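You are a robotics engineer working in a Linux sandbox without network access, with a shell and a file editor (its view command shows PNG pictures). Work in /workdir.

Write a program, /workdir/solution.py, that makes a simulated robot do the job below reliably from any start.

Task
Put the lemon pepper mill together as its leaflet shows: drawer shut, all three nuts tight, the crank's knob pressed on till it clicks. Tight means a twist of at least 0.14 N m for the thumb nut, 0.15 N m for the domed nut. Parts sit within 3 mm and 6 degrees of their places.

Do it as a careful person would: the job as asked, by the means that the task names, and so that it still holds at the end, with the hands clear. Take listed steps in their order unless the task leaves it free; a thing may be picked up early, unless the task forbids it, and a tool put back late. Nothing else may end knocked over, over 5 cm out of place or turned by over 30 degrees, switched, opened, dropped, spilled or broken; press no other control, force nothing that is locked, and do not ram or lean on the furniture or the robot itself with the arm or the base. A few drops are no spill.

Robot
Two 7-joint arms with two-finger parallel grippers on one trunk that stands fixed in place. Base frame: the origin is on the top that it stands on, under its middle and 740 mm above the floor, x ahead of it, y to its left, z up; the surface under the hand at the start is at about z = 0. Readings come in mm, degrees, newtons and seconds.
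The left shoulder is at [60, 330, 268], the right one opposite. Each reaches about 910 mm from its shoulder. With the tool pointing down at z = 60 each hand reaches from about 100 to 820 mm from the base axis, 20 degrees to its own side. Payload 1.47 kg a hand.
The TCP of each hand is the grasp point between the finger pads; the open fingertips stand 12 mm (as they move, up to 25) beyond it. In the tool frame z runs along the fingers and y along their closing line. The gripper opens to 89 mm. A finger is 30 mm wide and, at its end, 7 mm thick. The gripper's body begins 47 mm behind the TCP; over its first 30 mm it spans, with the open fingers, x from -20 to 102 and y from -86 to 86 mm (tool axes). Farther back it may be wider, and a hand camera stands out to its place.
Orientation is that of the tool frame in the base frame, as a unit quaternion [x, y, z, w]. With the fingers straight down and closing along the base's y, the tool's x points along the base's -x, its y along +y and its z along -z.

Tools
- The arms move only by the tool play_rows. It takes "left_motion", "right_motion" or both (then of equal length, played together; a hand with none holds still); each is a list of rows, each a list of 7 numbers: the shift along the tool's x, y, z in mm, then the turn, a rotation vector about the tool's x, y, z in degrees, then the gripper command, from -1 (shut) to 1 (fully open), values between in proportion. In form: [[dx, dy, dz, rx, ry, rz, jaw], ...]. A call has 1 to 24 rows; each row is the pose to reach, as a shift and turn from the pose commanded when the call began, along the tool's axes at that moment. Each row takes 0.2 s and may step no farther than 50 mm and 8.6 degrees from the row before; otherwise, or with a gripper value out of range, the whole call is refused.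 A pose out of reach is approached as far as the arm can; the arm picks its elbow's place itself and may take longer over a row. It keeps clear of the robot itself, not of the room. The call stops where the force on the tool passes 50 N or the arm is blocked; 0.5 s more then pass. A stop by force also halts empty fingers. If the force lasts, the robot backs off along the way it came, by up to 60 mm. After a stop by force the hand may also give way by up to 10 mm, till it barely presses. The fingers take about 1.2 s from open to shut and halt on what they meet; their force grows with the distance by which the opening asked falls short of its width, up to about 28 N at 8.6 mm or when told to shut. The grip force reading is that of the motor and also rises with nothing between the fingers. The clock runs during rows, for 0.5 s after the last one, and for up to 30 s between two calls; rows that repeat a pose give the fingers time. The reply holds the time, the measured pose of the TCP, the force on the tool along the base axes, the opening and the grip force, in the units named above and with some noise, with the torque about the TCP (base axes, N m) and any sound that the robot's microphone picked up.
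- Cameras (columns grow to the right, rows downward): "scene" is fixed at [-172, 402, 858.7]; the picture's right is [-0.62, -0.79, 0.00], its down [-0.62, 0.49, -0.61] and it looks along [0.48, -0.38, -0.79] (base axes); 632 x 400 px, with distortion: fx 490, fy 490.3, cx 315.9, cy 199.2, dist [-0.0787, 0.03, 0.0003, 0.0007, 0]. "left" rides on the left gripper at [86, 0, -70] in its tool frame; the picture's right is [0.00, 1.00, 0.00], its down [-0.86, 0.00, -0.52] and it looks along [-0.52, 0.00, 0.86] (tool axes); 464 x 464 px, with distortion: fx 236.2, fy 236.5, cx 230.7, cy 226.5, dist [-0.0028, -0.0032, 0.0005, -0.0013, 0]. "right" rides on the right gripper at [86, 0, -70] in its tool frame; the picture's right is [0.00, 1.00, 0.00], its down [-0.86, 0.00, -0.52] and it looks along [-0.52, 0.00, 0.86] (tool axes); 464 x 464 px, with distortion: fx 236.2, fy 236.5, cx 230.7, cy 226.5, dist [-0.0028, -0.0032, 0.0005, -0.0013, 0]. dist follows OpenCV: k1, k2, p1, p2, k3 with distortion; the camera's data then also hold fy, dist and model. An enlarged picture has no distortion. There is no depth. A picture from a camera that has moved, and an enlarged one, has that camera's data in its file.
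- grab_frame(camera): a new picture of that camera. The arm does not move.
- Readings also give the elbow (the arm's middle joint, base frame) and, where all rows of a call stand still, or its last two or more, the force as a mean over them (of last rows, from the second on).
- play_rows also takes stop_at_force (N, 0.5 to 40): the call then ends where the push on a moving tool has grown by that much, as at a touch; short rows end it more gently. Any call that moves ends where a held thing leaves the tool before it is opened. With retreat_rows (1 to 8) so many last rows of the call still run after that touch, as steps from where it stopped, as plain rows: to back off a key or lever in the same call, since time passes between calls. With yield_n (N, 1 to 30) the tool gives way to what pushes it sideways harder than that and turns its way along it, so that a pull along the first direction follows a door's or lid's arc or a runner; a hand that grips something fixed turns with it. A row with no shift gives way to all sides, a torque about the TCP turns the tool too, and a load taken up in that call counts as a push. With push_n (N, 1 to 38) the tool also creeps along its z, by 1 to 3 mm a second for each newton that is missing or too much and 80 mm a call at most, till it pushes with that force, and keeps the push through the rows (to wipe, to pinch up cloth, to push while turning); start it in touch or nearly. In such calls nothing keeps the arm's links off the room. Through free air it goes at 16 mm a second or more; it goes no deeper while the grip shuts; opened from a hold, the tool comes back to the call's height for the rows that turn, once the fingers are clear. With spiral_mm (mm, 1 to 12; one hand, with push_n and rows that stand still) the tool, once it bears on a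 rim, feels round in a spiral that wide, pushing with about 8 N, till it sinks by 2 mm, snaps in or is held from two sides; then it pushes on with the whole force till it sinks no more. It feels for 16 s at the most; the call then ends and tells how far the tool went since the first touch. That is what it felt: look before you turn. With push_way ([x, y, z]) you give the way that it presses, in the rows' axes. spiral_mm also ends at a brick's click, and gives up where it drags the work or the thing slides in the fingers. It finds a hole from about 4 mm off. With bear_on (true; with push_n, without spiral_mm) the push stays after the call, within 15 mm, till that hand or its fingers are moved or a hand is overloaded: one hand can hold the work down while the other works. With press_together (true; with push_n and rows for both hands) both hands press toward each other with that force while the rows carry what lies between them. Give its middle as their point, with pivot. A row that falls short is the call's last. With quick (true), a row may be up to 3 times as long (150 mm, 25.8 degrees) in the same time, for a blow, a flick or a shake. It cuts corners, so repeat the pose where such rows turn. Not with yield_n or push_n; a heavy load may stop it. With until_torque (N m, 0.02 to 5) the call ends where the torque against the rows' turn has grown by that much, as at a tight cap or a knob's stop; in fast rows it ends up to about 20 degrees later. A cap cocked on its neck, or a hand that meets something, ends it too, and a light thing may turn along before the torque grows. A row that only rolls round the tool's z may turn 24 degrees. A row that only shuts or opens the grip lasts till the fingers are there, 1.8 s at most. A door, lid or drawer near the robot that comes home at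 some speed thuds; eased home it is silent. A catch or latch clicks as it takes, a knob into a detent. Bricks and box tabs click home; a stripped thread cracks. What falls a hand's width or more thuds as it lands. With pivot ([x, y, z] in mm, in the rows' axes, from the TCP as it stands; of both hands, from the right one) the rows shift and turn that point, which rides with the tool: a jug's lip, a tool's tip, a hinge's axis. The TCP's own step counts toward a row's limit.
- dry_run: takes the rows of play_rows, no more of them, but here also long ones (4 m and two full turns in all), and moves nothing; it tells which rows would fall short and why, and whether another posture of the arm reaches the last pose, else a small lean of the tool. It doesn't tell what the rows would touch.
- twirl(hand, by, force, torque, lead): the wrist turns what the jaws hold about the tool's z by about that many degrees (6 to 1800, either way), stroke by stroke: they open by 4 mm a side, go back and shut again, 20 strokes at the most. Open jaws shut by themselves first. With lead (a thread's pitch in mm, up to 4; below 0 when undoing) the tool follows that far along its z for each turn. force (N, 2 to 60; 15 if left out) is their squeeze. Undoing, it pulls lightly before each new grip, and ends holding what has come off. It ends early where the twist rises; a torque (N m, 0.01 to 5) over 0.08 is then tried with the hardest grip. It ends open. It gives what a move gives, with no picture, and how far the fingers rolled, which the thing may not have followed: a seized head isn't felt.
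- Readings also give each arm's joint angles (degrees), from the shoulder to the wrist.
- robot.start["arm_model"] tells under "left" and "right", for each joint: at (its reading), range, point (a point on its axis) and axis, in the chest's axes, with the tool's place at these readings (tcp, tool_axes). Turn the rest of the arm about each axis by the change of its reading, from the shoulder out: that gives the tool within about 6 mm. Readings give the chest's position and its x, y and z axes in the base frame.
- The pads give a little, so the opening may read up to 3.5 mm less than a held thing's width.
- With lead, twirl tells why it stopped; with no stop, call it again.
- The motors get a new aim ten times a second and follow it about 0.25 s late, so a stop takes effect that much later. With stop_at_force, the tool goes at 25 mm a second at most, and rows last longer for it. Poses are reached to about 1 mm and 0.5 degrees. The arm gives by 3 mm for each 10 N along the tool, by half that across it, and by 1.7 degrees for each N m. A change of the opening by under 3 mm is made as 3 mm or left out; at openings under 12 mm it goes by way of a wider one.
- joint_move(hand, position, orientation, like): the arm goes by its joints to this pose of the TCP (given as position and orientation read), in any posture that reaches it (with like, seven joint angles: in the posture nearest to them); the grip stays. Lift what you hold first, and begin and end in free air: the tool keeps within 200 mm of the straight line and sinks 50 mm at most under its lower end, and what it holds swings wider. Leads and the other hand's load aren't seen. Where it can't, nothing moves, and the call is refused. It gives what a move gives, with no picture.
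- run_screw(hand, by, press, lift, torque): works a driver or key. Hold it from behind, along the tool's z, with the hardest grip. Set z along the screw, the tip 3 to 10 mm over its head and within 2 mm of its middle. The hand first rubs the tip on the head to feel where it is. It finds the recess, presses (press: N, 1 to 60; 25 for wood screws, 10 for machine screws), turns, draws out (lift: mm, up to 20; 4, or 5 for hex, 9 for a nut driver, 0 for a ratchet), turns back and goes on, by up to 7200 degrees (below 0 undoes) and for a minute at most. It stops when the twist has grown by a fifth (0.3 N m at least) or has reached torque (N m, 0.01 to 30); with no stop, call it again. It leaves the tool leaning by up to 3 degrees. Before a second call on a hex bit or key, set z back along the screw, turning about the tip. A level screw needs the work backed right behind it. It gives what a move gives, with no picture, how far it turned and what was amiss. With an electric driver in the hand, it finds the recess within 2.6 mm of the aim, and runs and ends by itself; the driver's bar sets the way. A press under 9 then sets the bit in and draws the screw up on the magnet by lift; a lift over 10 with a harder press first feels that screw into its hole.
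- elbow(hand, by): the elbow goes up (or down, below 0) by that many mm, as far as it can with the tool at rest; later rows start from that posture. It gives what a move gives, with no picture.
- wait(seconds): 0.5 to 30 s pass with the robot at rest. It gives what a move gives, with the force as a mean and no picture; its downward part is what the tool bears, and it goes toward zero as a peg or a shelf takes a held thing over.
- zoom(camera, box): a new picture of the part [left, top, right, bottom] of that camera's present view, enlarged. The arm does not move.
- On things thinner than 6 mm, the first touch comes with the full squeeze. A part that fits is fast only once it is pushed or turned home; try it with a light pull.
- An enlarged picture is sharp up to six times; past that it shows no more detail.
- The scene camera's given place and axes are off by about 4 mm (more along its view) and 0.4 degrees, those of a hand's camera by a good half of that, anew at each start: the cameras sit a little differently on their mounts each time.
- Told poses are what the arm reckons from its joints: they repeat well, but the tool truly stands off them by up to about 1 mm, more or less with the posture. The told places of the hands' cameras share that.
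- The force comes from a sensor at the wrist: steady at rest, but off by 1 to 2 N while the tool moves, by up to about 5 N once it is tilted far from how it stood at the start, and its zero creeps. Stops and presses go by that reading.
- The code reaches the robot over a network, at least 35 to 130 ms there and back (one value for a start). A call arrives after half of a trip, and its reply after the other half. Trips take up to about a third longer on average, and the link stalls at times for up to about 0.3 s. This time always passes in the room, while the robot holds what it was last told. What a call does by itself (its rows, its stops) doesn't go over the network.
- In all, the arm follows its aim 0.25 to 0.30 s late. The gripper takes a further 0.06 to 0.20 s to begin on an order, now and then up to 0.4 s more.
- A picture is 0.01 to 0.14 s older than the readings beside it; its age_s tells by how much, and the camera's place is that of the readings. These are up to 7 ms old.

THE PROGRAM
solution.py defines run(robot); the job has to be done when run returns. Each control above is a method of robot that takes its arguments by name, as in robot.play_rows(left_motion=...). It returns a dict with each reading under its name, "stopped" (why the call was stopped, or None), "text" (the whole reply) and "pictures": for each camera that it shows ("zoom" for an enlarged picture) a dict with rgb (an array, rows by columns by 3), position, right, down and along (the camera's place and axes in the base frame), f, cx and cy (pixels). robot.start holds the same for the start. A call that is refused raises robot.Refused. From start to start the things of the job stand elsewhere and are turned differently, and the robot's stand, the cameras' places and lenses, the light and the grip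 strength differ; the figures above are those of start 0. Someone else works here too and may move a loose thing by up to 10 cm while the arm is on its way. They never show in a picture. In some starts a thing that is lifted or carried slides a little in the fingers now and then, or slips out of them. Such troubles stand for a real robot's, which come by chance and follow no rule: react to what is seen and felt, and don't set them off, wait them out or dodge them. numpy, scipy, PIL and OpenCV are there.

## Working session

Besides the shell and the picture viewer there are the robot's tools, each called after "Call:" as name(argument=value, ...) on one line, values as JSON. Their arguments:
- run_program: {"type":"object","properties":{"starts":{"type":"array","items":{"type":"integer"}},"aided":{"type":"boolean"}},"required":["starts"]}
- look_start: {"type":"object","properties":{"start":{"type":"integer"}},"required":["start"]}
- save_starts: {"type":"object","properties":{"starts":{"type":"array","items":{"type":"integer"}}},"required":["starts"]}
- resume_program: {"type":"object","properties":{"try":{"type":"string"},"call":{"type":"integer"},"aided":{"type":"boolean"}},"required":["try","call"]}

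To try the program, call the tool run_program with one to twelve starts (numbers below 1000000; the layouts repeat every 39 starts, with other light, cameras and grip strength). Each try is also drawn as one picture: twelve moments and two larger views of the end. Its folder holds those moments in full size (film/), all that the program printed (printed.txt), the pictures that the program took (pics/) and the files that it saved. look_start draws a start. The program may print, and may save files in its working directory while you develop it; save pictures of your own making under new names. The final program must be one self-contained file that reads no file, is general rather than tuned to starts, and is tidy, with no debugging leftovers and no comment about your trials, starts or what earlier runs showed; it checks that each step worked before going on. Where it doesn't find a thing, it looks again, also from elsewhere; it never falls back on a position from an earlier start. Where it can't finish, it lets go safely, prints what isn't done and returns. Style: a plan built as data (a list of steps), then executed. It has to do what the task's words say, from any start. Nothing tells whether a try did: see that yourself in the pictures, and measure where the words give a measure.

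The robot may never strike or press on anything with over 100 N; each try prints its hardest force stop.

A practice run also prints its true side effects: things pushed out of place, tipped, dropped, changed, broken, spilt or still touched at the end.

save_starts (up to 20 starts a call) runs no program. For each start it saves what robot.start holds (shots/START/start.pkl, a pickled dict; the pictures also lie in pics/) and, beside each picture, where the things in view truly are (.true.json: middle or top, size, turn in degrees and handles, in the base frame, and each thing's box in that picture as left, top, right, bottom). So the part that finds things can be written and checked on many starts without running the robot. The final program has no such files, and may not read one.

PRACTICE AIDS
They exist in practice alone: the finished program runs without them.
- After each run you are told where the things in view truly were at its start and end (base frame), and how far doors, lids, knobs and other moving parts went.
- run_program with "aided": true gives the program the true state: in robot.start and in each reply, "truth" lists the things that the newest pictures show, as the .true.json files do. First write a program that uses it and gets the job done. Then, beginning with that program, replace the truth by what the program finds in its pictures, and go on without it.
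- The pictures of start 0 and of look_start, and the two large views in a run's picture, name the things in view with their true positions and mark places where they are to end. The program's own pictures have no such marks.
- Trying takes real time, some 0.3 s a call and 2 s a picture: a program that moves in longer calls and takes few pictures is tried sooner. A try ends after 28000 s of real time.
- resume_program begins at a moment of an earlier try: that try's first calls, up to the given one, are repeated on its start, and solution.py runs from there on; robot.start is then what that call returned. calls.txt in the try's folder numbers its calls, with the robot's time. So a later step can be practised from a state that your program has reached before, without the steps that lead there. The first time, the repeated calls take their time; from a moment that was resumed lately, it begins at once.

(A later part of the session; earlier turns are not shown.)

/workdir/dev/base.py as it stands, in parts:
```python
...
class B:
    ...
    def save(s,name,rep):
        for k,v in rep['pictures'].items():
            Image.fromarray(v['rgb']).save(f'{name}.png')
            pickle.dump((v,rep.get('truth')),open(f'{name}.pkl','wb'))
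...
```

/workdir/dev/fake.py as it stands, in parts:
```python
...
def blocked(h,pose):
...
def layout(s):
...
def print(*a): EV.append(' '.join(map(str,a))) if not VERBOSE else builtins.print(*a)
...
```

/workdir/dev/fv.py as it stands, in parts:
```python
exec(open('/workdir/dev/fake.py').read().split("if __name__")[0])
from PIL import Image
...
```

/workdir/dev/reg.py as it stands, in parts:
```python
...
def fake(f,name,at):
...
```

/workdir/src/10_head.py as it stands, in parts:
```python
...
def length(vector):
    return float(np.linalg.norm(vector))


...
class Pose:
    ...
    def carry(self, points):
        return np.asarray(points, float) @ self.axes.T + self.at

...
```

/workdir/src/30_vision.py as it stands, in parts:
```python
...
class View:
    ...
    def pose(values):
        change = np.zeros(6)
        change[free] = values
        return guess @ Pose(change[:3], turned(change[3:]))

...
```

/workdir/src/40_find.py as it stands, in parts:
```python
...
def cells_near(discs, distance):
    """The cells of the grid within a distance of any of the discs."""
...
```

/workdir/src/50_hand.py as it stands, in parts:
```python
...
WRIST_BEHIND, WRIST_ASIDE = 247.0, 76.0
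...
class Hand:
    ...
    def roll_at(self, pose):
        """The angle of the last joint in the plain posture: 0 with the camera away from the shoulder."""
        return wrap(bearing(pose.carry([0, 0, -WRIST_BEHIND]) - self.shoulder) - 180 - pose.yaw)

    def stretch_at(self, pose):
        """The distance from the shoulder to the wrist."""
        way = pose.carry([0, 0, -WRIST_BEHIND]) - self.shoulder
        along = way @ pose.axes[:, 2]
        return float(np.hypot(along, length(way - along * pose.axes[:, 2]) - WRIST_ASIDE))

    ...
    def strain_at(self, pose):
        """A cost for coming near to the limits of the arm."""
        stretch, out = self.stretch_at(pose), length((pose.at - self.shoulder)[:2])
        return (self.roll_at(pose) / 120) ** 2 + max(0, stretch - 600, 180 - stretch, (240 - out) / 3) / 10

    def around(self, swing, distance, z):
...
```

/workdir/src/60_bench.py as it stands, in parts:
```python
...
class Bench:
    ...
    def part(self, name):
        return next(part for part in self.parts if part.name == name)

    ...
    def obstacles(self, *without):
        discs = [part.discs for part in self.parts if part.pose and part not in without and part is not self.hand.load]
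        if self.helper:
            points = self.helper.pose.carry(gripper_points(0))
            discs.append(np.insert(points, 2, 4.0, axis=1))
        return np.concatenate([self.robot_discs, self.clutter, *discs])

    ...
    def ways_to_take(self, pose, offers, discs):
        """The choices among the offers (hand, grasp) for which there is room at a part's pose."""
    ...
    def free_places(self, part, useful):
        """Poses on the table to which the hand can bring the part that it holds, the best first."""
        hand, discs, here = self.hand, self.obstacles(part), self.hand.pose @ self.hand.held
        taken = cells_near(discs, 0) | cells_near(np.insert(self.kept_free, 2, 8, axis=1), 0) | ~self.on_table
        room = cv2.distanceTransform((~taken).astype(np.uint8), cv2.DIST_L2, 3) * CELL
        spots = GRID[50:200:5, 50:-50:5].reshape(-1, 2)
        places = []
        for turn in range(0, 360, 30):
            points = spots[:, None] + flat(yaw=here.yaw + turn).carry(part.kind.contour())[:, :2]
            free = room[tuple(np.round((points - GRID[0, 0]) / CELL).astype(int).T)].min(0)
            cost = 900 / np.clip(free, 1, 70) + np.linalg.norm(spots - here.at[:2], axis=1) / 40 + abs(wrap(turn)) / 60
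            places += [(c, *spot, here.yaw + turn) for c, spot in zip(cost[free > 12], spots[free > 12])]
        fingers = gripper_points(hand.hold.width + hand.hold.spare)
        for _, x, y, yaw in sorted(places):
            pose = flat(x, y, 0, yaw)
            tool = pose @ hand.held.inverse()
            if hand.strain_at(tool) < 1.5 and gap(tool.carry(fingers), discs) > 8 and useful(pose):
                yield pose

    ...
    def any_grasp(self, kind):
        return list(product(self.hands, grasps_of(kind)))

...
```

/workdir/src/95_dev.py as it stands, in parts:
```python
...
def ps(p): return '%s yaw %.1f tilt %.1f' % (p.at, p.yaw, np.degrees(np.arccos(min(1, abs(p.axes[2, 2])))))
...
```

```bash
cd /workdir && cat dev/mk.sh src/95_dev.py src/96_truth.py; cat dev/hl.sh dev/seg.sh; cat dev/fake.py
```

```text
#!/bin/bash
# dev build: numbered sources + optional extra file
cd /workdir; cat src/[0-9]*.py $@ > solution.py; python3 -c "import ast;ast.parse(open('solution.py').read())"


import pickle, sys
np.set_printoptions(precision=2, suppress=True, linewidth=200)
COUNT = [0, 0]; LAST = [None]
def caller():
    f = sys._getframe(2); names = []
    while f and f.f_code.co_name != 'run' and len(names) < 7:
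        names.append(f.f_code.co_name); f = f.f_back
    return [n for n in names if n not in ('note', 'play', 'picture', 'look_at', '<lambda>', '<listcomp>')]
def trace(h):
    ex = [l for l in h.text.split('\n') if not l.startswith(('left_', 'right_', 'chest')) and 'joints allow' not in l]
    with open('trace.txt', 'a') as f:
        print(ex[0], h.side[0], '<'.join(caller()[:4]), h.pose.at, 'yaw %.1f' % h.pose.yaw, 'F', h.force, 'T', h.torque, 'w', h.opening, 'j', h.joints.round().astype(int), ' | '.join(ex[1:]), file=f)
def keep(h, reply, told):
    COUNT[0] += 1; LAST[0] = reply.get('truth')
    name = 'v%03d_%s' % (COUNT[0], caller()[0] if caller() else 'x')
    with open('trace.txt', 'a') as f: print('PIC', name, file=f)
    pickle.dump(dict(shot=reply['pictures']['zoom'], told=(told.at, told.axes), err=h.mount_error, truth=reply.get('truth'), tool=(h.pose.at, h.pose.axes), opening=h.opening, side=h.side), open(name + '.pkl', 'wb'))
def log(*a):
    with open('trace.txt', 'a') as f: print('##', *a, file=f)
def ps(p): return '%s yaw %.1f tilt %.1f' % (p.at, p.yaw, np.degrees(np.arccos(min(1, abs(p.axes[2, 2])))))
FOUND = []


KINDS = {'mill box': BOX, 'mill drawer': DRAWER, 'ring burr': RING, 'burr shaft': SHAFT, 'copper hopper': HOPPER, 'setting collar': COLLAR, 'crank': CRANK, 'thumb nut': THUMB_NUT, 'domed nut': DOMED_NUT, 'crank knob': KNOB}
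def true_pose(t):
    p = flat(t['centre'][0], t['centre'][1], t['foot_top_z'][0], t['yaw'])
    if t['name'] == 'mill drawer': p = p @ flat(0, -29)
    if t['name'] == 'crank': p = p @ flat(-35, 0)
    return p
def note_fit(view, part, edges, pose, quality):
    T = [t for t in (LAST[0] or []) if KINDS.get(t['name']) is part.kind]; s = ''
    if T:
        t = min(T, key=lambda t: length(true_pose(t).at - pose.at)); p = true_pose(t)
        s = 'TRUE-est %s dyaw %.1f tilt %s' % (p.at - pose.at, wrap(p.yaw - pose.yaw, part.kind.symmetry) if part.kind.symmetry else 0, t['tilt'])
    log('fit', part.name, ps(pose), 'q %.2f n %d' % (quality, len(edges)), 'moved', pose.at - part.pose.at, '%.1f' % wrap(pose.yaw - part.pose.yaw), s)
    pickle.dump(pose.carry(edges), open('e%03d.pkl' % COUNT[0], 'wb'))
def resumed(robot): return robot.start['t'] > 0
def pp(p): return None if p is None else (p.at, p.axes)
def up(p): return None if p is None else Pose(*p)
def dev_step(bench, number, step):
    import time
    bench.hands[0].rest()
    t = bench.hands[0].text.split('\n')[0]
    log('STEP', number, step.what, t, 'cpu %.0f' % time.process_time())
    H = bench.hands
    pickle.dump(dict(number=number, parts=[(pp(p.pose), p.fitted) for p in bench.parts], hands=[(h.mount_error, h.table_tone, h.jaw, h.model, h.lens) for h in H],
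                     hand=H.index(bench.hand) if bench.hand else None, helper=H.index(bench.helper) if bench.helper else None,
                     rest={k: getattr(bench, k) for k in ('clutter', 'on_table', 'kept_free', 'surveys')}), open('state%02d.pkl' % number, 'wb'))
    return number >= STOP_AT
STOP_AT = 99
def dev_start(robot):
    if not resumed(robot): return 0
    d = pickle.load(open('/workdir/dev/resume.pkl', 'rb'))
    robot.start['arm_model'] = {s: h[3] for s, h in zip(SURVEY, d['hands'])}; robot.start['pictures'] = {s: h[4] for s, h in zip(SURVEY, d['hands'])}
    return d['number']
def dev_restore(bench, first):
    if not first: return
    d = pickle.load(open('/workdir/dev/resume.pkl', 'rb'))
    for part, (p, f) in zip(bench.parts, d['parts']): part.pose, part.fitted = up(p), f
    for h, v in zip(bench.hands, d['hands']): h.mount_error, h.table_tone, h.jaw = v[:3]
    bench.hand = None if d['hand'] is None else bench.hands[d['hand']]; bench.helper = None if d['helper'] is None else bench.hands[d['helper']]
    for k, v in d['rest'].items(): setattr(bench, k, v)
#!/bin/bash
# headline log of a run: hl.sh run from to width
d=$(ls -d /workdir/runs/$1* | tail -1)
sed -n "/^## STEP ${2:-0} /,/^## STEP ${3:-99} /p" $d/trace.txt | grep '^##' | sed -E 's/  +/ /g; s/\[ /[/g; s/ \]/]/g; s/^## //; s/ tilt 0\.[0-9]//; s/ tilt 0$//; s/TRUE-est/T-e/' | cut -c1-${4:-200}
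#!/bin/bash
# compact trace of steps: seg.sh run from to width
d=$(ls -d /workdir/runs/$1* | tail -1)
sed -n "/^## STEP $2 /,/^## STEP $3 /p" $d/trace.txt | grep -v '^PIC\|^## find' | sed -E 's/  +/ /g; s/\[ /[/g; s/ \]/]/g; s/follow<//; s/ T \[[^]]*\]//; s/the force on the tool changed by as much as was asked.*/FELT/' | cut -c1-${4:-200}
# kinematic stand-in for the robot: finds dead ends of the planning. usage: fake.py first last mode
exec(open('/workdir/dev/B.py').read())
import json,time,builtins
def frames():
    f=sys._getframe(2); out={}
    while f: out.setdefault(f.f_code.co_name,f.f_locals); f=f.f_back
    return out
def blocked(h,pose):
    w=pose.carry([0,0,-WRIST_BEHIND]); o=h.shoulder*[1,-1,1]
    if not 140<h.stretch_at(pose)<650: return 'reach'
    for z in (-100,-180,-260):
        p=pose.carry([0,0,z])
        if length((p-o)[:2])<(160 if p[2]>480 else 135): return 'other arm'
        if length(p[:2])<85: return 'post'
    a,b=h.shoulder[:2],w[:2]; t=np.clip(-a@(b-a)/((b-a)@(b-a)),0,1)
    if length(a+t*(b-a))<80: return 'post'
def play(h,poses,**o):
    for p in poses:
        if blocked(h,p): break
        h.pose=p
    h.aim=poses[-1]; h.stopped=None; h.text='snap' if 'push_n' in o else ''
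def feel(h,pose,force=4,stride=4):
    fr=frames(); who=list(fr)[0]; L=fr[who]; met=False
    if who=='put_down' and stride==1: met,pose=True,L['tool']
    if who=='push_shut' and stride==.5: met,pose=True,L['box'].pose@pushing_pose(-2,L['yaw'])
    if who=='set_on' and 'attempt' in L: met,pose=True,L['tool'](0)
    if who=='lay_on_ledge' and stride<1: met,pose=True,L['tool'](0,9 if stride==.4 else 0)
    h.follow([pose]); return met or who=='press_on'
def open_to(h,o):
    fr=frames(); who=list(fr)[0]; L=fr[who]
    if o==0: o={'take':lambda:L['grasp'].hold.width,'grip':lambda:L['nut'].kind.hold.width-1,'hold_crank':lambda:20}.get(who,lambda:0)()
    h.opening=min(o,89)
def swing(h,pose): h.pose=h.aim=pose; STAT['swings']+=1
Hand.play,Hand.feel,Hand.open_to,Hand.swing=play,feel,open_to,swing
Hand.rest=lambda h,s=0:None
Hand.can_follow=lambda h,poses:not any(blocked(h,p) for p in poses)
def noise(b,part):
    if part is not b.hand.load: b.update(part,(part.pose@flat(*rng.normal(0,.35,2)))) if not part.fitted else None
    return 0
Bench.measure=lambda b,part,reach=5:noise(b,part)
Bench.make_out=lambda b,p:look(b,p)
def look(b,part):
    upright=part.kind.upright; size=max(np.abs(k.contour()).max() for k in postures(upright))
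    spot=Part(part.name,replace(upright,edges=circle(0,0,.7*upright.height,size)),part.pose); b.turn_to(spot,b.hands); b.look_from(viewpoints(spot),spot); return True
def free_spot(b,part,at,r,floor=0):
    for _ in range(300):
        p=flat(*at[:2]+rng.uniform(-r,r,2),0,rng.uniform(0,360)); P=p.carry(part.kind.footprint())
        if gap(P,b.obstacles(part))>(3 if DROP else 15) and b.stands_on_table(P) and 0<p.at[0]<560: return p
def measure_load(b,has_slid=False):
    h=b.hand; part=h.load
    if DROP and rng.random()<.25:
        start=FROM[0]; k=postures(part.kind); part.kind=k[rng.integers(len(k))]
        part.pose=free_spot(b,part,start+(h.pose.at-start)*rng.random(),60) or free_spot(b,part,start,200)
        EV.append('drop %s %d %s'%(part.name,k.index(part.kind),part.pose.at[:2].round())); h.opening=0
        raise Trouble('fell')
Bench.measure_load=measure_load
FROM=[None]; _take=Bench.take
def take(b,part,offers):
    FROM[0]=part.pose.at; ok=_take(b,part,offers); STAT['takes']+=ok; return ok
Bench.take=take
def take_stock(b):
    b.turn_to(b.box,b.fitters()); b.still_there(b.box)
    for h in b.hands: b.use(h); h.opening=89
    b.in_doubt=False
Bench.take_stock=take_stock
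def stroke(*a): return True
def wrench(*a): return [.3,.3]
def fit_crank(bench):
    crank=bench.part('crank'); yaws=[crank.pose.yaw+t for t in range(0,360,45)]
    for side in (-50,50):
        bench.look_from([p.shifted(side*crank.pose.axes[:,1]) for p in viewpoints(crank,yaws)],crank); yaws=[bench.hand.aim.yaw]
    return True
def layout(s):
    T={}
    for f in glob.glob('/workdir/shots/%d/pics/*.true.json'%s):
        d=json.load(open(f))
        for t in (d if isinstance(d,list) else d.get('things',d)): T[(t['name'],tuple(t['centre']))]=t
    T=list(T.values()); g=[t for t in T if t['name']=='juice glass'][0]['centre']
    b=load_bench('049_start7',1); dx,dy=g[0]-350,g[1]-90
    b.clutter=b.clutter[(b.clutter[:,1]<200)]+[dx,dy,0,0]
    lf=[t['centre'] for t in T if t['name']=='leaflet' and t['centre'][1]>g[1]] or [(609+dx,500+dy)]
    b.clutter=np.concatenate([b.clutter,[(lf[0][0]-82+x,lf[0][1]+y,6.5,min(270,12+1.8*x)) for x in range(0,240,9) for y in range(-215,216,9)]])
    b.on_table=(GRID[...,0]>-55)&(GRID[...,0]<640+dx)&(GRID[...,1]<g[1]+880)&(GRID[...,1]>-590)&(GRID[...,1]<990)
    for p in b.parts: p.pose=None
    for t in T:
        p=[p for p in b.parts if p.kind is KINDS.get(t['name']) and not p.pose]
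        if p: p[0].pose=true_pose(t)
    box=b.box.pose
    for p in b.parts:
        if not p.pose: p.pose=free_spot(b,p,box.at+[0,200,0],150)
    for h in b.hands:
        h.pose=h.aim=way_back(h)[2]; h.force=np.zeros(3)
        h.mount_error=np.ones(6)*h.reaches(*[pointing_down(*box.at[:2], z, bearing(box.at - h.shoulder) - 180 - roll) @ flat(aside) for roll, z, aside in ((-110, 160, 0), (-40, 230, -20), (30, 150, 30), (110, 190, -10))])
    b.hand=None; b.use(b.hands[1]); return b
def trial(seed,mode):
    global rng,DROP,EV,STAT,B
    rng=np.random.default_rng(seed); DROP=False; EV=[]; STAT=dict(swings=0,takes=0); B=b=layout(seed%39); t0=time.time()
    when=rng.integers(1,13) if mode>=1 else -1
    if not b.fitters(): return builtins.print(seed,'NO FITTERS')
    for n,step in enumerate(PLAN):
        if n==0: continue
        if n==when:
            p=b.part(step.part); DROP=False
            if not p.fitted: p.pose=free_spot(b,p,p.pose.at,70) or p.pose; EV.append('moved %s %s'%(p.name,p.pose.at[:2].round()))
        DROP=mode>=2
        if not carry_out(b,step,b.recover): return builtins.print(seed,'FAIL',step.what,list(dict.fromkeys(EV))[-5:],flush=True)
    carry_out(b,LAST_STEP,b.free_hands)
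    builtins.print(seed,'ok',STAT['takes'],STAT['swings']//4,'%.0fs'%(time.time()-t0),[e for e in EV if e.startswith('Try') and 'fell.' not in e] or '',flush=True)
def print(*a): EV.append(' '.join(map(str,a))) if not VERBOSE else builtins.print(*a)
if __name__=='__main__':
    VERBOSE=len(sys.argv)>4
    for seed in range(int(sys.argv[1]),int(sys.argv[2])): trial(seed,int(sys.argv[3]))
```

```bash
cd /workdir && cat > /tmp/e1.py <<'EOF'
import sys
sys.path.insert(0,'dev'); from ed import F
with F('50') as f:
    f.rep('''        """A cost for coming near to the limits of the arm."""
        stretch, out = self.stretch_at(pose), length((pose.at - self.shoulder)[:2])
        return (self.roll_at(pose) / 120) ** 2 + max(0, stretch - 600, 180 - stretch, (240 - out) / 3) / 10
''','''        """A cost for coming near to the limits of the arm, to the camera post at the origin or to the other shoulder."""
        stretch, out = self.stretch_at(pose), length((pose.at - self.shoulder)[:2])
        arm = np.linspace(self.shoulder, pose.carry([0, 0, -WRIST_BEHIND]), 16)[:, :2]
        crowding = max(110 - np.hypot(*arm.T).min(), 170 - length(arm[-1] - arm[0] * [1, -1]))
        return (self.roll_at(pose) / 120) ** 2 + max(0, stretch - 600, 180 - stretch, (240 - out) / 3, crowding) / 10
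''')
with F('60') as f:
    f.rep('''        taken = cells_near(discs, 0) | cells_near(np.insert(self.kept_free, 2, 8, axis=1), 0) | ~self.on_table
''','''        shunned = np.array([*self.kept_free, *(pose.at for _, pose in self.mishaps)]).reshape(-1, 3)
        taken = cells_near(discs, 0) | cells_near(np.insert(shunned, 2, 8, axis=1), 0) | ~self.on_table
''')
EOF
python3 /tmp/e1.py && dev/mk.sh && cat src/30_vision.py src/40_find.py && grep -h "^## DRY" runs/04[89]*/trace.txt runs/05*/trace.txt | sed -E 's/  +/ /g' | cut -c1-260 | awk '!s[$3 $5 $6]++' | head -30
```

```text
# ---------------------------------------------------------------- measuring in pictures

class View:
    """An undistorted picture and the pose of the camera that took it."""

    def __init__(self, picture, told, mount_error):
        self.rgb = picture["rgb"]
        self.focal = picture["f"]
        self.middle = np.array([picture["cx"], picture["cy"]])
        self.told = told
        self.correct(mount_error)
        red, green, blue = cv2.split(np.log(self.rgb.astype(np.float32) + 12))
        self.tones = cv2.merge([cv2.GaussianBlur((red + green + blue) / 3, (0, 0), 0.9),
                                cv2.GaussianBlur(red - green, (0, 0), 1.2),
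                                cv2.GaussianBlur(blue - green, (0, 0), 1.2)])

    def correct(self, mount_error):
        self.camera = self.told @ Pose(mount_error[:3], turned(mount_error[3:]))

    def project(self, points):
        seen = (points - self.camera.at) @ self.camera.axes
        return self.middle + self.focal * seen[..., :2] / np.maximum(seen[..., 2:], 1.0)

    def shows(self, pixels, border=3):
        return ((pixels > border) & (pixels < np.array(self.rgb.shape[1::-1]) - 1 - border)).all(-1)

    def glares(self, pixels):
        """Which of the pixels are too bright to show an edge."""
        columns, rows = np.clip(pixels.astype(int), 0, np.array(self.rgb.shape[1::-1]) - 1).T
        return self.rgb[rows, columns].min(1) > 235

    def sample(self, pixels):
        """Brightness, redness and blueness (all logarithmic) at an array of rows of pixels."""
        return cv2.remap(self.tones, pixels.astype(np.float32), None, cv2.INTER_LINEAR,
                         borderMode=cv2.BORDER_REPLICATE)

    def scale(self, point):
        """Pixels for each mm at a point."""
        return self.focal / max(1.0, (point - self.camera.at) @ self.camera.axes[:, 2])

    def nearest_edges(self, edges, reach):
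        """For each sample of the edges: the best edge within reach (pixels), its normal, whether there is one."""
        pixels = self.project(edges)
        spot, along = pixels[:, 0], pixels[:, 1] - pixels[:, 0]
        along /= np.linalg.norm(along, axis=1, keepdims=True) + 1e-9
        normal = along[:, ::-1] * [1, -1]
        steps = np.arange(-np.ceil(reach) - 1.5, np.ceil(reach) + 1.6, 0.5)
        track = spot[:, None] + steps[None, :, None] * normal[:, None]
        tones = sum(self.sample(track + k * along[:, None]) for k in (-2, 0, 2)) / 3
        slope = np.linalg.norm((tones[:, 4:] - tones[:, :-4]) * TONE_WEIGHTS, axis=2)
        before, here, after, steps = slope[:, :-2], slope[:, 1:-1], slope[:, 2:], steps[3:-3]
        worth = ((here >= before) & (here > after) & (here > 0.05)) * np.sqrt(here) * np.exp(-0.5 * (steps / reach) ** 2)
        best = np.arange(len(spot)), worth.argmax(1)
        found = (worth[best] > 0) & self.shows(spot)
        bend = np.minimum(before[best] - 2 * here[best] + after[best], -1e-6)
        offset = np.where(found, steps[best[1]] + 0.25 * (before[best] - after[best]) / bend, 0)
        return spot + offset[:, None] * normal, normal, found

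    def contrast_across(self, edges):
        """How much the picture differs between the two sides of the edges."""
        spot, normal, found = self.nearest_edges(edges, 2.0)
        sides = self.sample(spot[:, None] + [[-4], [4]] * normal[:, None])
        return float(np.mean(found * np.minimum(0.8, np.linalg.norm((sides[:, 0] - sides[:, 1]) * TONE_WEIGHTS, axis=1))))


TONE_WEIGHTS = np.array([1.0, 2.0, 1.2], np.float32)


def fit(views, model, spread, reach):
    """Find the values for which model(values), a list of edges for each view, lies on the pictures' edges.

    The values start at zero and are expected within their spread; reach is the search range in mm.
    Returns them with the share of the visible samples that ended on an edge.
    """
    stiffness = 1 / np.array(spread, float) ** 2
    values = np.zeros(len(spread))
    scales = [view.scale(edges[:, 0].mean(0)) for view, edges in zip(views, model(values))]
    for span in np.geomspace(reach, 0.4, 6):
        shown = model(values)
        reaches = [max(2.0, span * scale) for scale in scales]
        hits = [view.nearest_edges(edges, r) for view, edges, r in zip(views, shown, reaches)]
        goal, normal, found = (np.concatenate(column) for column in zip(*hits))
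        slack = np.concatenate([np.full(len(edges), r / 3) for edges, r in zip(shown, reaches)])

        def misses(trial):
            pixels = [view.project(edges[:, 0]) for view, edges in zip(views, model(trial))]
            return ((np.concatenate(pixels) - goal) * normal).sum(1)

        miss = misses(values)
        slopes = np.stack([(misses(values + 0.01 * unit) - miss) / 0.01 for unit in np.eye(len(values))], 1)
        change = np.zeros(len(values))
        for soft in (3, 3, 2, 2, 1, 1, 1, 1):
            weighted = slopes.T * found / (1 + ((miss + slopes @ change) / (soft * slack)) ** 2) ** 2
            change = -np.linalg.solve(weighted @ slopes + np.diag(stiffness), weighted @ miss + stiffness * values)
        values = values + change
    spots = [(view, view.project(edges[:, 0])) for view, edges in zip(views, model(values))]
    visible = np.concatenate([view.shows(pixels) & ~view.glares(pixels) for view, pixels in spots])
    on_edge = found & (np.abs(misses(values)) < 2 * slack)
    return values, on_edge.sum() / max((visible | on_edge).sum(), 0.6 * len(visible))


def fit_pose(views, edges, guess, spread, reach):
    """The pose of a part near a guess, and how well it fits. Edges are given for each view.

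    The spread tells how far off the guess may be along and about the part's own axes.
    """
    free = np.flatnonzero(spread)

    def pose(values):
        change = np.zeros(6)
        change[free] = values
        return guess @ Pose(change[:3], turned(change[3:]))

    values, quality = fit(views, lambda trial: list(map(pose(trial).carry, edges)), np.array(spread)[free], reach)
    return pose(values), quality


def best_of(fits):
    return max(fits, key=lambda fitted: fitted[-1])


def fit_upright(view, kind, edges, guess, reach):
    """The pose of a part whose height is known, and how well it fits."""
    return fit_pose([view], [edges], guess, (5, 5, 0, 0, 0, 10 if kind.symmetry else 0), reach)


def search_upright(view, kind, edges_at, guess, reach):
    """The best of the fits from guesses all round one, for a single fit may catch on the wrong edges.

    The function edges_at gives the edges to be seen of the part in a pose.
    """
    def tried(edges, start, reach):
        pose, quality = fit_upright(view, kind, edges, start, reach)
        return pose, quality, quality ** 4 * view.contrast_across(pose.carry(edges))

    def round_about(pose, jump):
        edges = edges_at(pose)
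        return [tried(edges, pose, jump)] + [tried(edges, pose @ flat(*jump * heading(way)), jump / 2)
                                             for way in range(0, 360, 60)]

    twists = {0: [0], 90: [0, -18, 18, -36, 36]}.get(kind.symmetry, [0, -5, 5])
    best = best_of(fitted for twist in twists for fitted in round_about(guess @ flat(yaw=twist), 0.7 * reach))
    pose, quality, _ = best_of([best, *round_about(best[0], 2.0), *round_about(guess, 1.5)])
    twist = wrap(pose.yaw - guess.yaw)
    return pose @ flat(yaw=wrap(twist, kind.symmetry or 360) - twist), quality


def fit_mount(views, edges, guess):
    """The error of the camera's mount, from pictures of one upright part taken from several sides."""
    def model(values):
        for view in views:
            view.correct(values[3:])
        return [(guess @ flat(values[0], values[1], 0, values[2])).carry(edges)] * len(views)

    values, quality = fit(views, model, [5, 5, 5, 2, 2, 2, 0.25, 0.25, 0.25], 9.0)
    return values[3:], guess @ flat(values[0], values[1], 0, values[2]), quality


# ---------------------------------------------------------------- finding things on the table

CELL = 3.0
GRID = np.stack(np.meshgrid(np.arange(-60, 780, CELL), np.arange(-600, 1000, CELL), indexing="ij"), -1)
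BEFORE_ROBOT = (np.abs(GRID - [260, 0]) < [160, 320]).all(-1)


def disk(radius):
    return cv2.getStructuringElement(cv2.MORPH_ELLIPSE, (2 * radius + 1,) * 2)


def on_grid(view, image, z):
    """What an image of the view holds above each cell of the grid at a height; zero outside of it."""
    camera, (right, down) = view.camera, view.middle
    lens = np.array([[view.focal, 0, right], [0, view.focal, down], [0, 0, 1]])
    plane = np.array([[0, CELL, 0], [CELL, 0, 0], np.append(GRID[0, 0], z) - camera.at]).T
    return cv2.warpPerspective(image.astype(np.float32), lens @ camera.axes.T @ plane, GRID.shape[1::-1],
                               flags=cv2.INTER_LINEAR | cv2.WARP_INVERSE_MAP)


def pooled(views, images, z):
    """The mean of one image for each view above each cell, and how many views show the cell."""
    count = sum(on_grid(view, np.ones(view.rgb.shape[:2]), z) for view in views)
    return sum(on_grid(view, image, z) for view, image in zip(views, images)) / np.maximum(count, 1), count


def tone_of_table(views):
    shown = [on_grid(view, np.ones(view.rgb.shape[:2]), 0) * BEFORE_ROBOT > 0.99 for view in views]
    return np.median(np.concatenate([on_grid(view, view.tones, 0)[cells] for view, cells in zip(views, shown)]), 0)


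def tell_table(view, table_tone):
    """Mark the pixels of a view that show the bare table, and rate all tones against these."""
    brightness, redness, blueness = cv2.split(view.tones - table_tone)
    alike = (redness < 0.12) & (np.abs(blueness) < 0.14)
    rough = cv2.GaussianBlur(np.abs(brightness - cv2.GaussianBlur(brightness, (0, 0), 1.5)), (0, 0), 1.5)
    grain, exposure = (np.median(rough[alike]), np.median(brightness[alike])) if alike.mean() > 0.03 else (0, 0)
    covered = cv2.morphologyEx((~alike | (rough > max(0.008, 2.8 * grain))).astype(np.uint8), cv2.MORPH_CLOSE, disk(5))
    for contour in cv2.findContours(covered, cv2.RETR_LIST, cv2.CHAIN_APPROX_SIMPLE)[0]:
        if cv2.minEnclosingCircle(contour)[1] < 40:
            cv2.fillConvexPoly(covered, cv2.convexHull(contour), 1)
    view.bare = covered == 0
    view.plain = alike & (rough < 0.02)
    view.contrast = view.tones - table_tone - np.float32([exposure, 0, 0])


def sightings(views, kind, allowed, floor=0):
    """The best places, with scores, where the views show a part's colour on its edges and the table round it.

    On a floor other than the table, only the colour counts.
    """
    likeness = [np.exp(-0.5 * (((view.contrast - kind.tone) / [0.35, 0.08, 0.12]) ** 2).sum(2)) for view in views]
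    likeness = [cv2.dilate(image * ~view.plain, disk(2)) for view, image in zip(views, likeness)]
    edges, foot, around, rim = kind.edges[::2, 0].copy(), kind.contour(-6, 3), kind.contour(9, 0), 45
    edges[:, 2] = np.round(edges[:, 2] / 4) * 4
    layers = {z: pooled(views, likeness, floor + z)[0] for z in set(edges[:, 2])}
    layers[3] = pooled(views, [~view.bare for view in views], 3)[0]
    layers[0] = np.clip(2.5 * pooled(views, [view.plain for view in views], 0)[0], 0.9 if floor else 0, 1)
    layers = {z: np.pad(layer, rim) for z, layer in layers.items()}
    rows, columns = GRID.shape[:2]

    def mean_at(points, yaw):
        cells = np.round(flat(yaw=yaw).carry(points)[:, :2] / CELL).astype(int) + rim
        return sum(layers[z][i:i + rows, j:j + columns] for (i, j), z in zip(cells, points[:, 2])) / len(points)

    best, best_yaw = np.zeros((rows, columns)), np.zeros((rows, columns))
    for yaw in range(0, int(kind.symmetry), 4) if kind.symmetry > 90 else [0]:
        score = mean_at(edges, yaw) * mean_at(foot, yaw) * mean_at(around, yaw) ** 3 * allowed
        best_yaw[score > best] = yaw
        best = np.maximum(best, score)
    found = []
    while len(found) < 4 and best.max() > max([0.15] + [0.7 * score for score, _ in found]):
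        cell = np.unravel_index(best.argmax(), best.shape)
        found.append((best[cell], flat(*GRID[cell], floor, best_yaw[cell])))
        best[np.linalg.norm(GRID - GRID[cell], axis=2) < 30] = 0
    return found


def find(views, kind, allowed):
    """The pose of a part in the allowed cells of the grid, or None."""
    found = []
    for score, pose in sightings(views, kind, allowed):
        showing = [view for view in views if view.shows(view.project(pose.carry(kind.edges[:, 0]))).mean() > 0.8]
        showing = sorted(showing, key=lambda view: length(view.camera.at - pose.at))[:3]
        for guess in [pose, pose @ flat(yaw=180)] if kind is BOX else [pose]:
            fits = [fit_upright(view, kind, kind.edges_from(guess.inverse().carry(view.camera.at)), guess, 6.0)
                    for view in showing] or [(guess, 0.0)]
            quality = np.mean([quality for _, quality in fits])
            found.append((score * (0.3 + quality), best_of(fits)[0]))
    log('find', kind.name, [(round(float(s), 2), p.at[:2].round().tolist(), round(p.yaw)) for s, p in found])  # DEV
    FOUND[:] = sorted(found, key=lambda f: -f[0])  # DEV
    return max(found, key=lambda sighting: sighting[0])[1] if found else None


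def cells_near(discs, distance):
    """The cells of the grid within a distance of any of the discs."""
    cells = np.zeros(GRID.shape[:2], np.uint8)
    for x, y, radius, _ in discs:
        row, column = np.round(([x, y] - GRID[0, 0]) / CELL)
        cv2.circle(cells, (int(column), int(row)), int(round((radius + distance) / CELL)), 1, -1)
    return cells > 0


def opened(cells, width):
    """The cells without what is narrower than a width."""
    square = np.ones((int(width / CELL) | 1,) * 2, np.uint8)
    return cv2.morphologyEx(cells.astype(np.uint8), cv2.MORPH_OPEN, square, borderValue=0) > 0


def widened(cells, distance):
    return cv2.dilate(cells.astype(np.uint8), disk(int(distance / CELL))) > 0


def map_table(views, known):
    """The cells in which there is table, and discs for all that stands on it besides the known discs.

    Very wide things are leaflets that lean back; wide ones are taken to be as high as a pot, the others as a glass.
    """
    share, count = pooled(views, [~view.bare for view in views], 8)
    bare = (count > 0.99) & (share < 0.85)
    strips = np.flatnonzero(bare.sum(0) * CELL > 150)
    inside = np.minimum(GRID[..., 1] - GRID[0, strips[0], 1], GRID[0, strips[-1], 1] - GRID[..., 1])
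    unknown = (inside > 20) & ~bare & ~cells_near(known, 20)
    leaflets = opened(unknown & (GRID[..., 0] > 300), 150)
    things = opened(unknown & (count > 0.99), 15) & ~widened(leaflets, 12)
    things |= widened(things & ~widened(opened(things, 39), 12), 9)       # only a part of a clear glass shows
    tops = things * np.where(widened(opened(things, 75), 24), 110.0, 66.0)
    tops[leaflets] = np.minimum(270, 12 + 1.8 * CELL * leaflets.cumsum(0))[leaflets]
    spots, tops = GRID[::3, ::3], tops[::3, ::3]
    return (inside > 0) & (count > 0.99), np.column_stack([spots[tops > 0], np.full((tops > 0).sum(), 6.5), tops[tops > 0]])
## DRY right 10 [193.46 299.73 96.48] yaw -77.3 tilt 0.0 stretch 573 roll -25 right hand would fall short: row 9, 10 (row 9: the arm would meet the other arm; short by 6.0 mm and 1.0 degrees; no clear posture reaches the last pose from here; it does with the t
## DRY right 8 [193.85 298.72 65.12] yaw -164.6 tilt 0.0 stretch 569 roll 63 right hand would fall short: row 1, 7, 8 (row 1: the arm would meet the other arm; short by 5.0 mm and 0.0 degrees; another posture of the arm reaches the last pose)
## DRY right 4 [194.04 298.04 65.82] yaw -74.6 tilt 15.0 stretch 512 roll -30 right hand would fall short: row 1, 2 (row 1: the arm would meet the other arm; short by 5.0 mm and 0.0 degrees; another posture of the arm reaches the last pose)
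## DRY right 9 [194.56 298.72 65.82] yaw -179.6 tilt 15.0 stretch 586 roll 72 right hand would fall short: row 1 (row 1: the arm would meet the other arm; short by 5.0 mm and 0.0 degrees; another posture of the arm reaches the last pose)
## DRY right 8 [194.54 298.91 65.82] yaw -164.6 tilt 15.0 stretch 602 roll 58 right hand would fall short: row 1 (row 1: the arm would meet the other arm; short by 5.0 mm and 0.0 degrees; another posture of the arm reaches the last pose)
## DRY right 10 [ 19.35 207.81 29.68] yaw -155.4 tilt 0.0 stretch 463 roll 70 right hand would fall short: row 2, 3, 4, 5, 6, 7, 8, 9, 10 (row 2: the arm would meet the other arm; short by 63.0 mm and 17.0 degrees; no clear posture reaches the last pose from h
## DRY right 10 [ -1.57 198.24 29.68] yaw -155.4 tilt 0.0 stretch 456 roll 72 right hand would fall short: row 2, 3, 4, 5, 6, 7, 8, 9, 10 (row 2: the arm would meet the other arm; short by 62.0 mm and 17.0 degrees; another posture of the arm reaches the last p
## DRY right 6 [-37.49 181.81 42.83] yaw -65.4 tilt 0.0 stretch 446 roll -14 right hand would fall short: row 2, 3, 4, 5 (row 2: the arm would meet the other arm; short by 52.0 mm and 12.0 degrees; another posture of the arm reaches the last pose)
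## DRY right 10 [-21.58 189.09 29.68] yaw -155.4 tilt 0.0 stretch 450 roll 74 right hand would fall short: row 2, 3, 4, 5, 6, 7, 8, 9, 10 (row 2: the arm would meet the other arm; short by 61.0 mm and 18.0 degrees; another posture of the arm reaches the last p
## DRY right 10 [ -1.4 198.32 30.5 ] yaw -155.4 tilt 15.0 stretch 440 roll 79 right hand would fall short: row 2, 3, 4, 5, 6, 7, 8, 9, 10 (row 2: the arm would meet the other arm; short by 55.0 mm and 17.0 degrees; another posture of the arm reaches the last p
## DRY right 9 [-14.23 191.67 29.68] yaw 24.6 tilt 0.0 stretch 451 roll -106 right hand would fall short: row 3, 4, 5, 6, 7, 8, 9 (row 3: the arm would meet the other arm; short by 9.0 mm and 13.0 degrees; another posture of the arm reaches the last pose)
## DRY right 6 [ 6.69 201.23 29.68] yaw -155.4 tilt 0.0 stretch 458 roll 71 right hand would fall short: row 5, 6 (row 5: the arm would meet the robot's body; short by 108.0 mm and 1.0 degrees; another posture of the arm reaches the last pose)
## DRY right 21 [154.7 264.1 31.16] yaw -180.0 tilt 0.0 stretch 526 roll 81 right hand would fall short: row 20, 21 (row 20: the arm would meet the robot's body; short by 4.0 mm and 0.0 degrees; no clear posture reaches the last pose from here)
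## DRY right 5 [203.6 252.58 30.7 ] yaw -81.3 tilt 15.0 stretch 586 roll -20 right hand would fall short: row 4 (row 4: the arm would meet the other arm; short by 11.0 mm and 0.0 degrees; another posture of the arm reaches the last pose)
## DRY right 21 [196.98 296.23 42.12] yaw -135.0 tilt 0.0 stretch 565 roll 33 right hand would fall short: row 21 (row 21: the arm would meet the robot's body; short by 9.0 mm and 0.0 degrees; no clear posture reaches the last pose from here; it does with the 
## DRY right 21 [185.15 377.67 30.18] yaw -30.0 tilt 15.0 stretch 624 roll -75 right hand would fall short: row 20, 21 (row 20: the arm would meet the other arm; short by 139.0 mm and 9.0 degrees; another posture of the arm reaches the last pose)
## DRY right 21 [184.35 377.34 30.18] yaw -105.0 tilt 15.0 stretch 581 roll 6 right hand would fall short: row 20, 21 (row 20: the arm would meet the robot's body; short by 73.0 mm and 4.0 degrees; no clear posture reaches the last pose from here; it does with
## DRY right 21 [184.53 370.65 31.29] yaw -90.0 tilt 30.0 stretch 528 roll -12 right hand would fall short: row 20, 21 (row 20: the arm would meet the robot's body; short by 62.0 mm and 3.0 degrees; no clear posture reaches the last pose from here)
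## DRY right 21 [182.62 370.9 31.29] yaw -105.0 tilt 30.0 stretch 526 roll 6 right hand would fall short: row 20, 21 (row 20: the arm would meet the robot's body; short by 76.0 mm and 5.0 degrees; no clear posture reaches the last pose from here)
## DRY right 21 [185.04 377.52 30.18] yaw -45.0 tilt 15.0 stretch 609 roll -59 right hand would fall short: row 20, 21 (row 20: the arm would meet the robot's body; short by 4.0 mm and 0.0 degrees; no clear posture reaches the last pose from here)
## DRY right 8 [ 54.09 142.22 30.4 ] yaw -31.5 tilt 0.3 stretch 396 roll -58 right hand would fall short: row 5, 6, 7, 8 (row 5: the arm would meet the other arm; short by 4.0 mm and 2.0 degrees; another posture of the arm reaches the last pose)
## DRY right 8 [ 69.09 142.22 30.4 ] yaw -31.5 tilt 0.3 stretch 396 roll -60 right hand would fall short: row 5, 6, 7, 8 (row 5: the arm would meet the other arm; short by 5.0 mm and 3.0 degrees; another posture of the arm reaches the last pose)
## DRY right 8 [ 84.09 127.22 30.4 ] yaw -31.5 tilt 0.3 stretch 382 roll -62 right hand would fall short: row 5, 6, 7, 8 (row 5: the arm would meet the other arm; short by 18.0 mm and 9.0 degrees; another posture of the arm reaches the last pose)
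## DRY right 7 [ 70.02 142.2 30.4 ] yaw -61.5 tilt 0.3 stretch 395 roll -30 right hand would fall short: row 5, 6, 7 (row 5: the arm would meet the other arm; short by 24.0 mm and 8.0 degrees; another posture of the arm reaches the last pose)
## DRY right 10 [ 47.79 151.29 30.4 ] yaw -1.5 tilt 0.3 stretch 406 roll -87 right hand would fall short: row 6, 7, 8, 9, 10 (row 6: the arm would meet the other arm; short by 8.0 mm and 6.0 degrees; another posture of the arm reaches the last pose)
## DRY right 10 [ 62.79 136.29 30.4 ] yaw -1.5 tilt 0.3 stretch 391 roll -89 right hand would fall short: row 6, 7, 8, 9, 10 (row 6: the arm would meet the other arm; short by 17.0 mm and 11.0 degrees; another posture of the arm reaches the last pose)
## DRY right 11 [179.48 359.08 96.48] yaw -174.0 tilt 0.0 stretch 628 roll 74 right hand would fall short: row 10, 11 (row 10: the arm would meet the other arm; short by 44.0 mm and 2.0 degrees; no clear posture reaches the last pose from here; it does with th
## DRY right 10 [180.02 358.64 65.82] yaw -39.0 tilt 15.0 stretch 595 roll -66 right hand would fall short: row 9, 10 (row 9: the arm would meet the other arm; short by 48.0 mm and 13.0 degrees; another posture of the arm reaches the last pose)
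## DRY right 9 [179.89 358.51 65.82] yaw -54.0 tilt 15.0 stretch 582 roll -50 right hand would fall short: row 8, 9 (row 8: the arm would meet the other arm; short by 41.0 mm and 9.0 degrees; no clear posture reaches the last pose from here)
## DRY right 21 [ 68.5 200.81 42.12] yaw -45.0 tilt 0.0 stretch 455 roll -46 right hand would fall short: row 20, 21 (row 20: the arm would meet the robot's body; short by 51.0 mm and 6.0 degrees; another posture of the arm reaches the last pose)
```

```bash
cd /workdir && export OMP_NUM_THREADS=1 OPENBLAS_NUM_THREADS=1; (timeout 500 python3 dev/fake.py 0 20 1 > /tmp/f1.txt 2>&1 &) ; timeout 500 python3 dev/fake.py 20 39 1 > /tmp/f2.txt 2>&1; cat /tmp/f1.txt /tmp/f2.txt | cut -c1-300
```

```text
0 ok 12 5 4s 
1 ok 12 1 4s 
2 ok 12 2 4s 
3 ok 12 3 3s 
4 ok 12 3 6s 
5 ok 11 4 4s 
6 ok 13 3 6s 
7 ok 13 3 16s 
8 ok 14 2 6s 
9 ok 14 3 5s 
10 ok 15 9 4s 
11 ok 13 3 4s 
12 ok 15 3 5s ['Trying to set the crank on: the crank cannot be taken in the way that is needed.']
13 ok 12 3 4s 
14 ok 10 4 3s 
15 ok 15 3 4s 
16 ok 12 3 3s 
17 ok 11 5 3s 
18 ok 13 4 3s 
19 ok 10 3 3s 
20 ok 13 3 49s 
21 ok 14 5 8s ['Trying to set the knob on: the knob cannot be taken in the way that is needed.']
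22 ok 13 3 26s 
23 ok 11 3 4s 
24 ok 14 7 36s 
25 ok 12 7 4s 
26 ok 11 5 3s 
27 ok 16 3 65s ['Trying to set the first thumb nut on: the first thumb nut cannot be taken in the way that is needed.']
28 ok 13 4 4s 
29 ok 10 5 3s 
30 ok 13 5 4s 
31 FAIL set the second thumb nut on ['Trying to set the second thumb nut on: no hand can get at the second thumb nut.']
32 ok 13 5 2s 
33 ok 15 7 4s 
34 ok 11 3 3s 
35 ok 13 6 4s 
36 ok 11 4 2s 
37 ok 11 4 2s 
38 ok 16 7 3s 
```

```bash
cd /workdir && cat dev/B.py dev/fv.py; cat > /tmp/t50.py <<'EOF'
import sys
sys.argv=['x']
src=open('/workdir/dev/fake.py').read().replace("if __name__=='__main__':","if 0:")
exec(src)
VERBOSE=True
rng=np.random.default_rng(0); DROP=False; EV=[]; STAT=dict(swings=0,takes=0)
b=layout(31)
for p in b.parts: builtins.print(p.name,ps(p.pose))
p=b.part('second thumb nut')
for q in b.parts:
    if length(q.pose.at[:2])<130: p=q
C=b.ways_to_take(p.pose,b.any_grasp(p.kind),b.obstacles(p))
for c in sorted(C,key=lambda c:c[0])[:40]: builtins.print('%.1f'%c[0],c[1].side,ps(c[2][1]),'%.0f'%c[2][1].dip,[blocked(c[1],x) for x in c[2]])
builtins.print(len(C))
EOF
OMP_NUM_THREADS=1 python3 /tmp/t50.py
```

```text
exec(open('/workdir/dev/L.py').read().split("if __name__")[0])
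class R:
    class Refused(Exception): pass
def load_bench(run,step):
    d=sorted(glob.glob('/workdir/runs/%s*'%run))[-1]; s=int(d.split('start')[-1])
    r=R(); r.start=pickle.load(open('/workdir/shots/%d/start.pkl'%(s%39),'rb')); r.start.setdefault('stopped',None); r.start.setdefault('text','')
    st=pickle.load(open(d+'/state%02d.pkl'%step,'rb'))
    r.start['arm_model']={s:h[3] for s,h in zip(SURVEY,st['hands'])}
    bench=Bench(r,[Part(n,k) for n,k in PARTS.items()])
    for part,(p,f) in zip(bench.parts,st['parts']): part.pose,part.fitted=up(p),f
    for h,v in zip(bench.hands,st['hands']): h.mount_error,h.table_tone,h.jaw=v[:3]
    bench.hand=bench.hands[st['hand']]
    for k,v in st['rest'].items(): setattr(bench,k,v)
    return bench
def draw(bench,extra=None,name=''):
    im=np.full((840,1600,3),60,np.uint8); im[cv2.resize(bench.on_table.astype(np.uint8),(1600,840))>0]=(60,110,90)
    P=lambda x,y:(int(y+600),int(x+60))
    for x,y,r,t in bench.clutter: cv2.circle(im,P(x,y),int(r),(200,120,40) if t==95 else (int(t*.9),)*3,-1)
    for x,y,r,t in bench.robot_discs: cv2.circle(im,P(x,y),int(r),(255,255,255),2)
    for p in bench.parts:
        for x,y,r,t in p.discs: cv2.circle(im,P(x,y),int(r),(255,255,0),2)
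    if extra is not None:
        for x,y,z in extra: cv2.circle(im,P(x,y),2,(255,0,255),-1)
    return (name,im[::-1,::-1][:,250:].copy())
exec(open('/workdir/dev/fake.py').read().split("if __name__")[0])
from PIL import Image
ims=[]
_pd=Bench.put_down
def pd(b,pose):
    n=b.hand.load.name; ok=_pd(b,pose)
    if ok: log('put',n,ps(pose))
    return ok
Bench.put_down=pd
for s in sys.argv[2:]:
    VERBOSE=True; builtins.print('=====',s); trial(int(s),int(sys.argv[1])); ims.append(draw(B)[1])
Image.fromarray(np.concatenate(ims)).resize((900,560*len(ims))).save('/workdir/dev/m.png')
box [212.  81.   0.] yaw 5.0 tilt 0.0
hopper [356. 346.   0.] yaw 91.0 tilt 0.0
drawer [229. 198.   0.] yaw 90.0 tilt 0.0
crank [ 345.53 -176.08    0.  ] yaw 10.0 tilt 0.0
ring burr [197. 313.   0.] yaw -35.0 tilt 0.0
first thumb nut [294. -66.   0.] yaw -50.0 tilt 0.0
second thumb nut [85. 34.  0.] yaw 168.0 tilt 0.0
knob [205. -62.   0.] yaw -154.0 tilt 0.0
domed nut [406. 136.   0.] yaw -128.0 tilt 0.0
collar [ 226. -190.    0.] yaw 41.0 tilt 0.0
shaft [278. 315.   0.] yaw -133.0 tilt 0.0
0
```

```bash
cd /workdir && ls shots/31/pics/ && python3 - <<'EOF'
from PIL import Image
import json
im=Image.open('/workdir/shots/31/pics/000_scene.png'); print(im.size)
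a=im.resize((1264,800),Image.LANCZOS)
r=Image.open('/workdir/shots/31/pics/000_right.png').resize((800,800),Image.LANCZOS)
o=Image.new('RGB',(2064,800)); o.paste(a,(0,0)); o.paste(r,(1264,0)); o.save('/workdir/dev/s31.png')
EOF
```

```text
000_left.json
000_left.png
000_left.true.json
000_right.json
000_right.png
000_right.true.json
000_scene.json
000_scene.png
000_scene.true.json
(632, 400)
```

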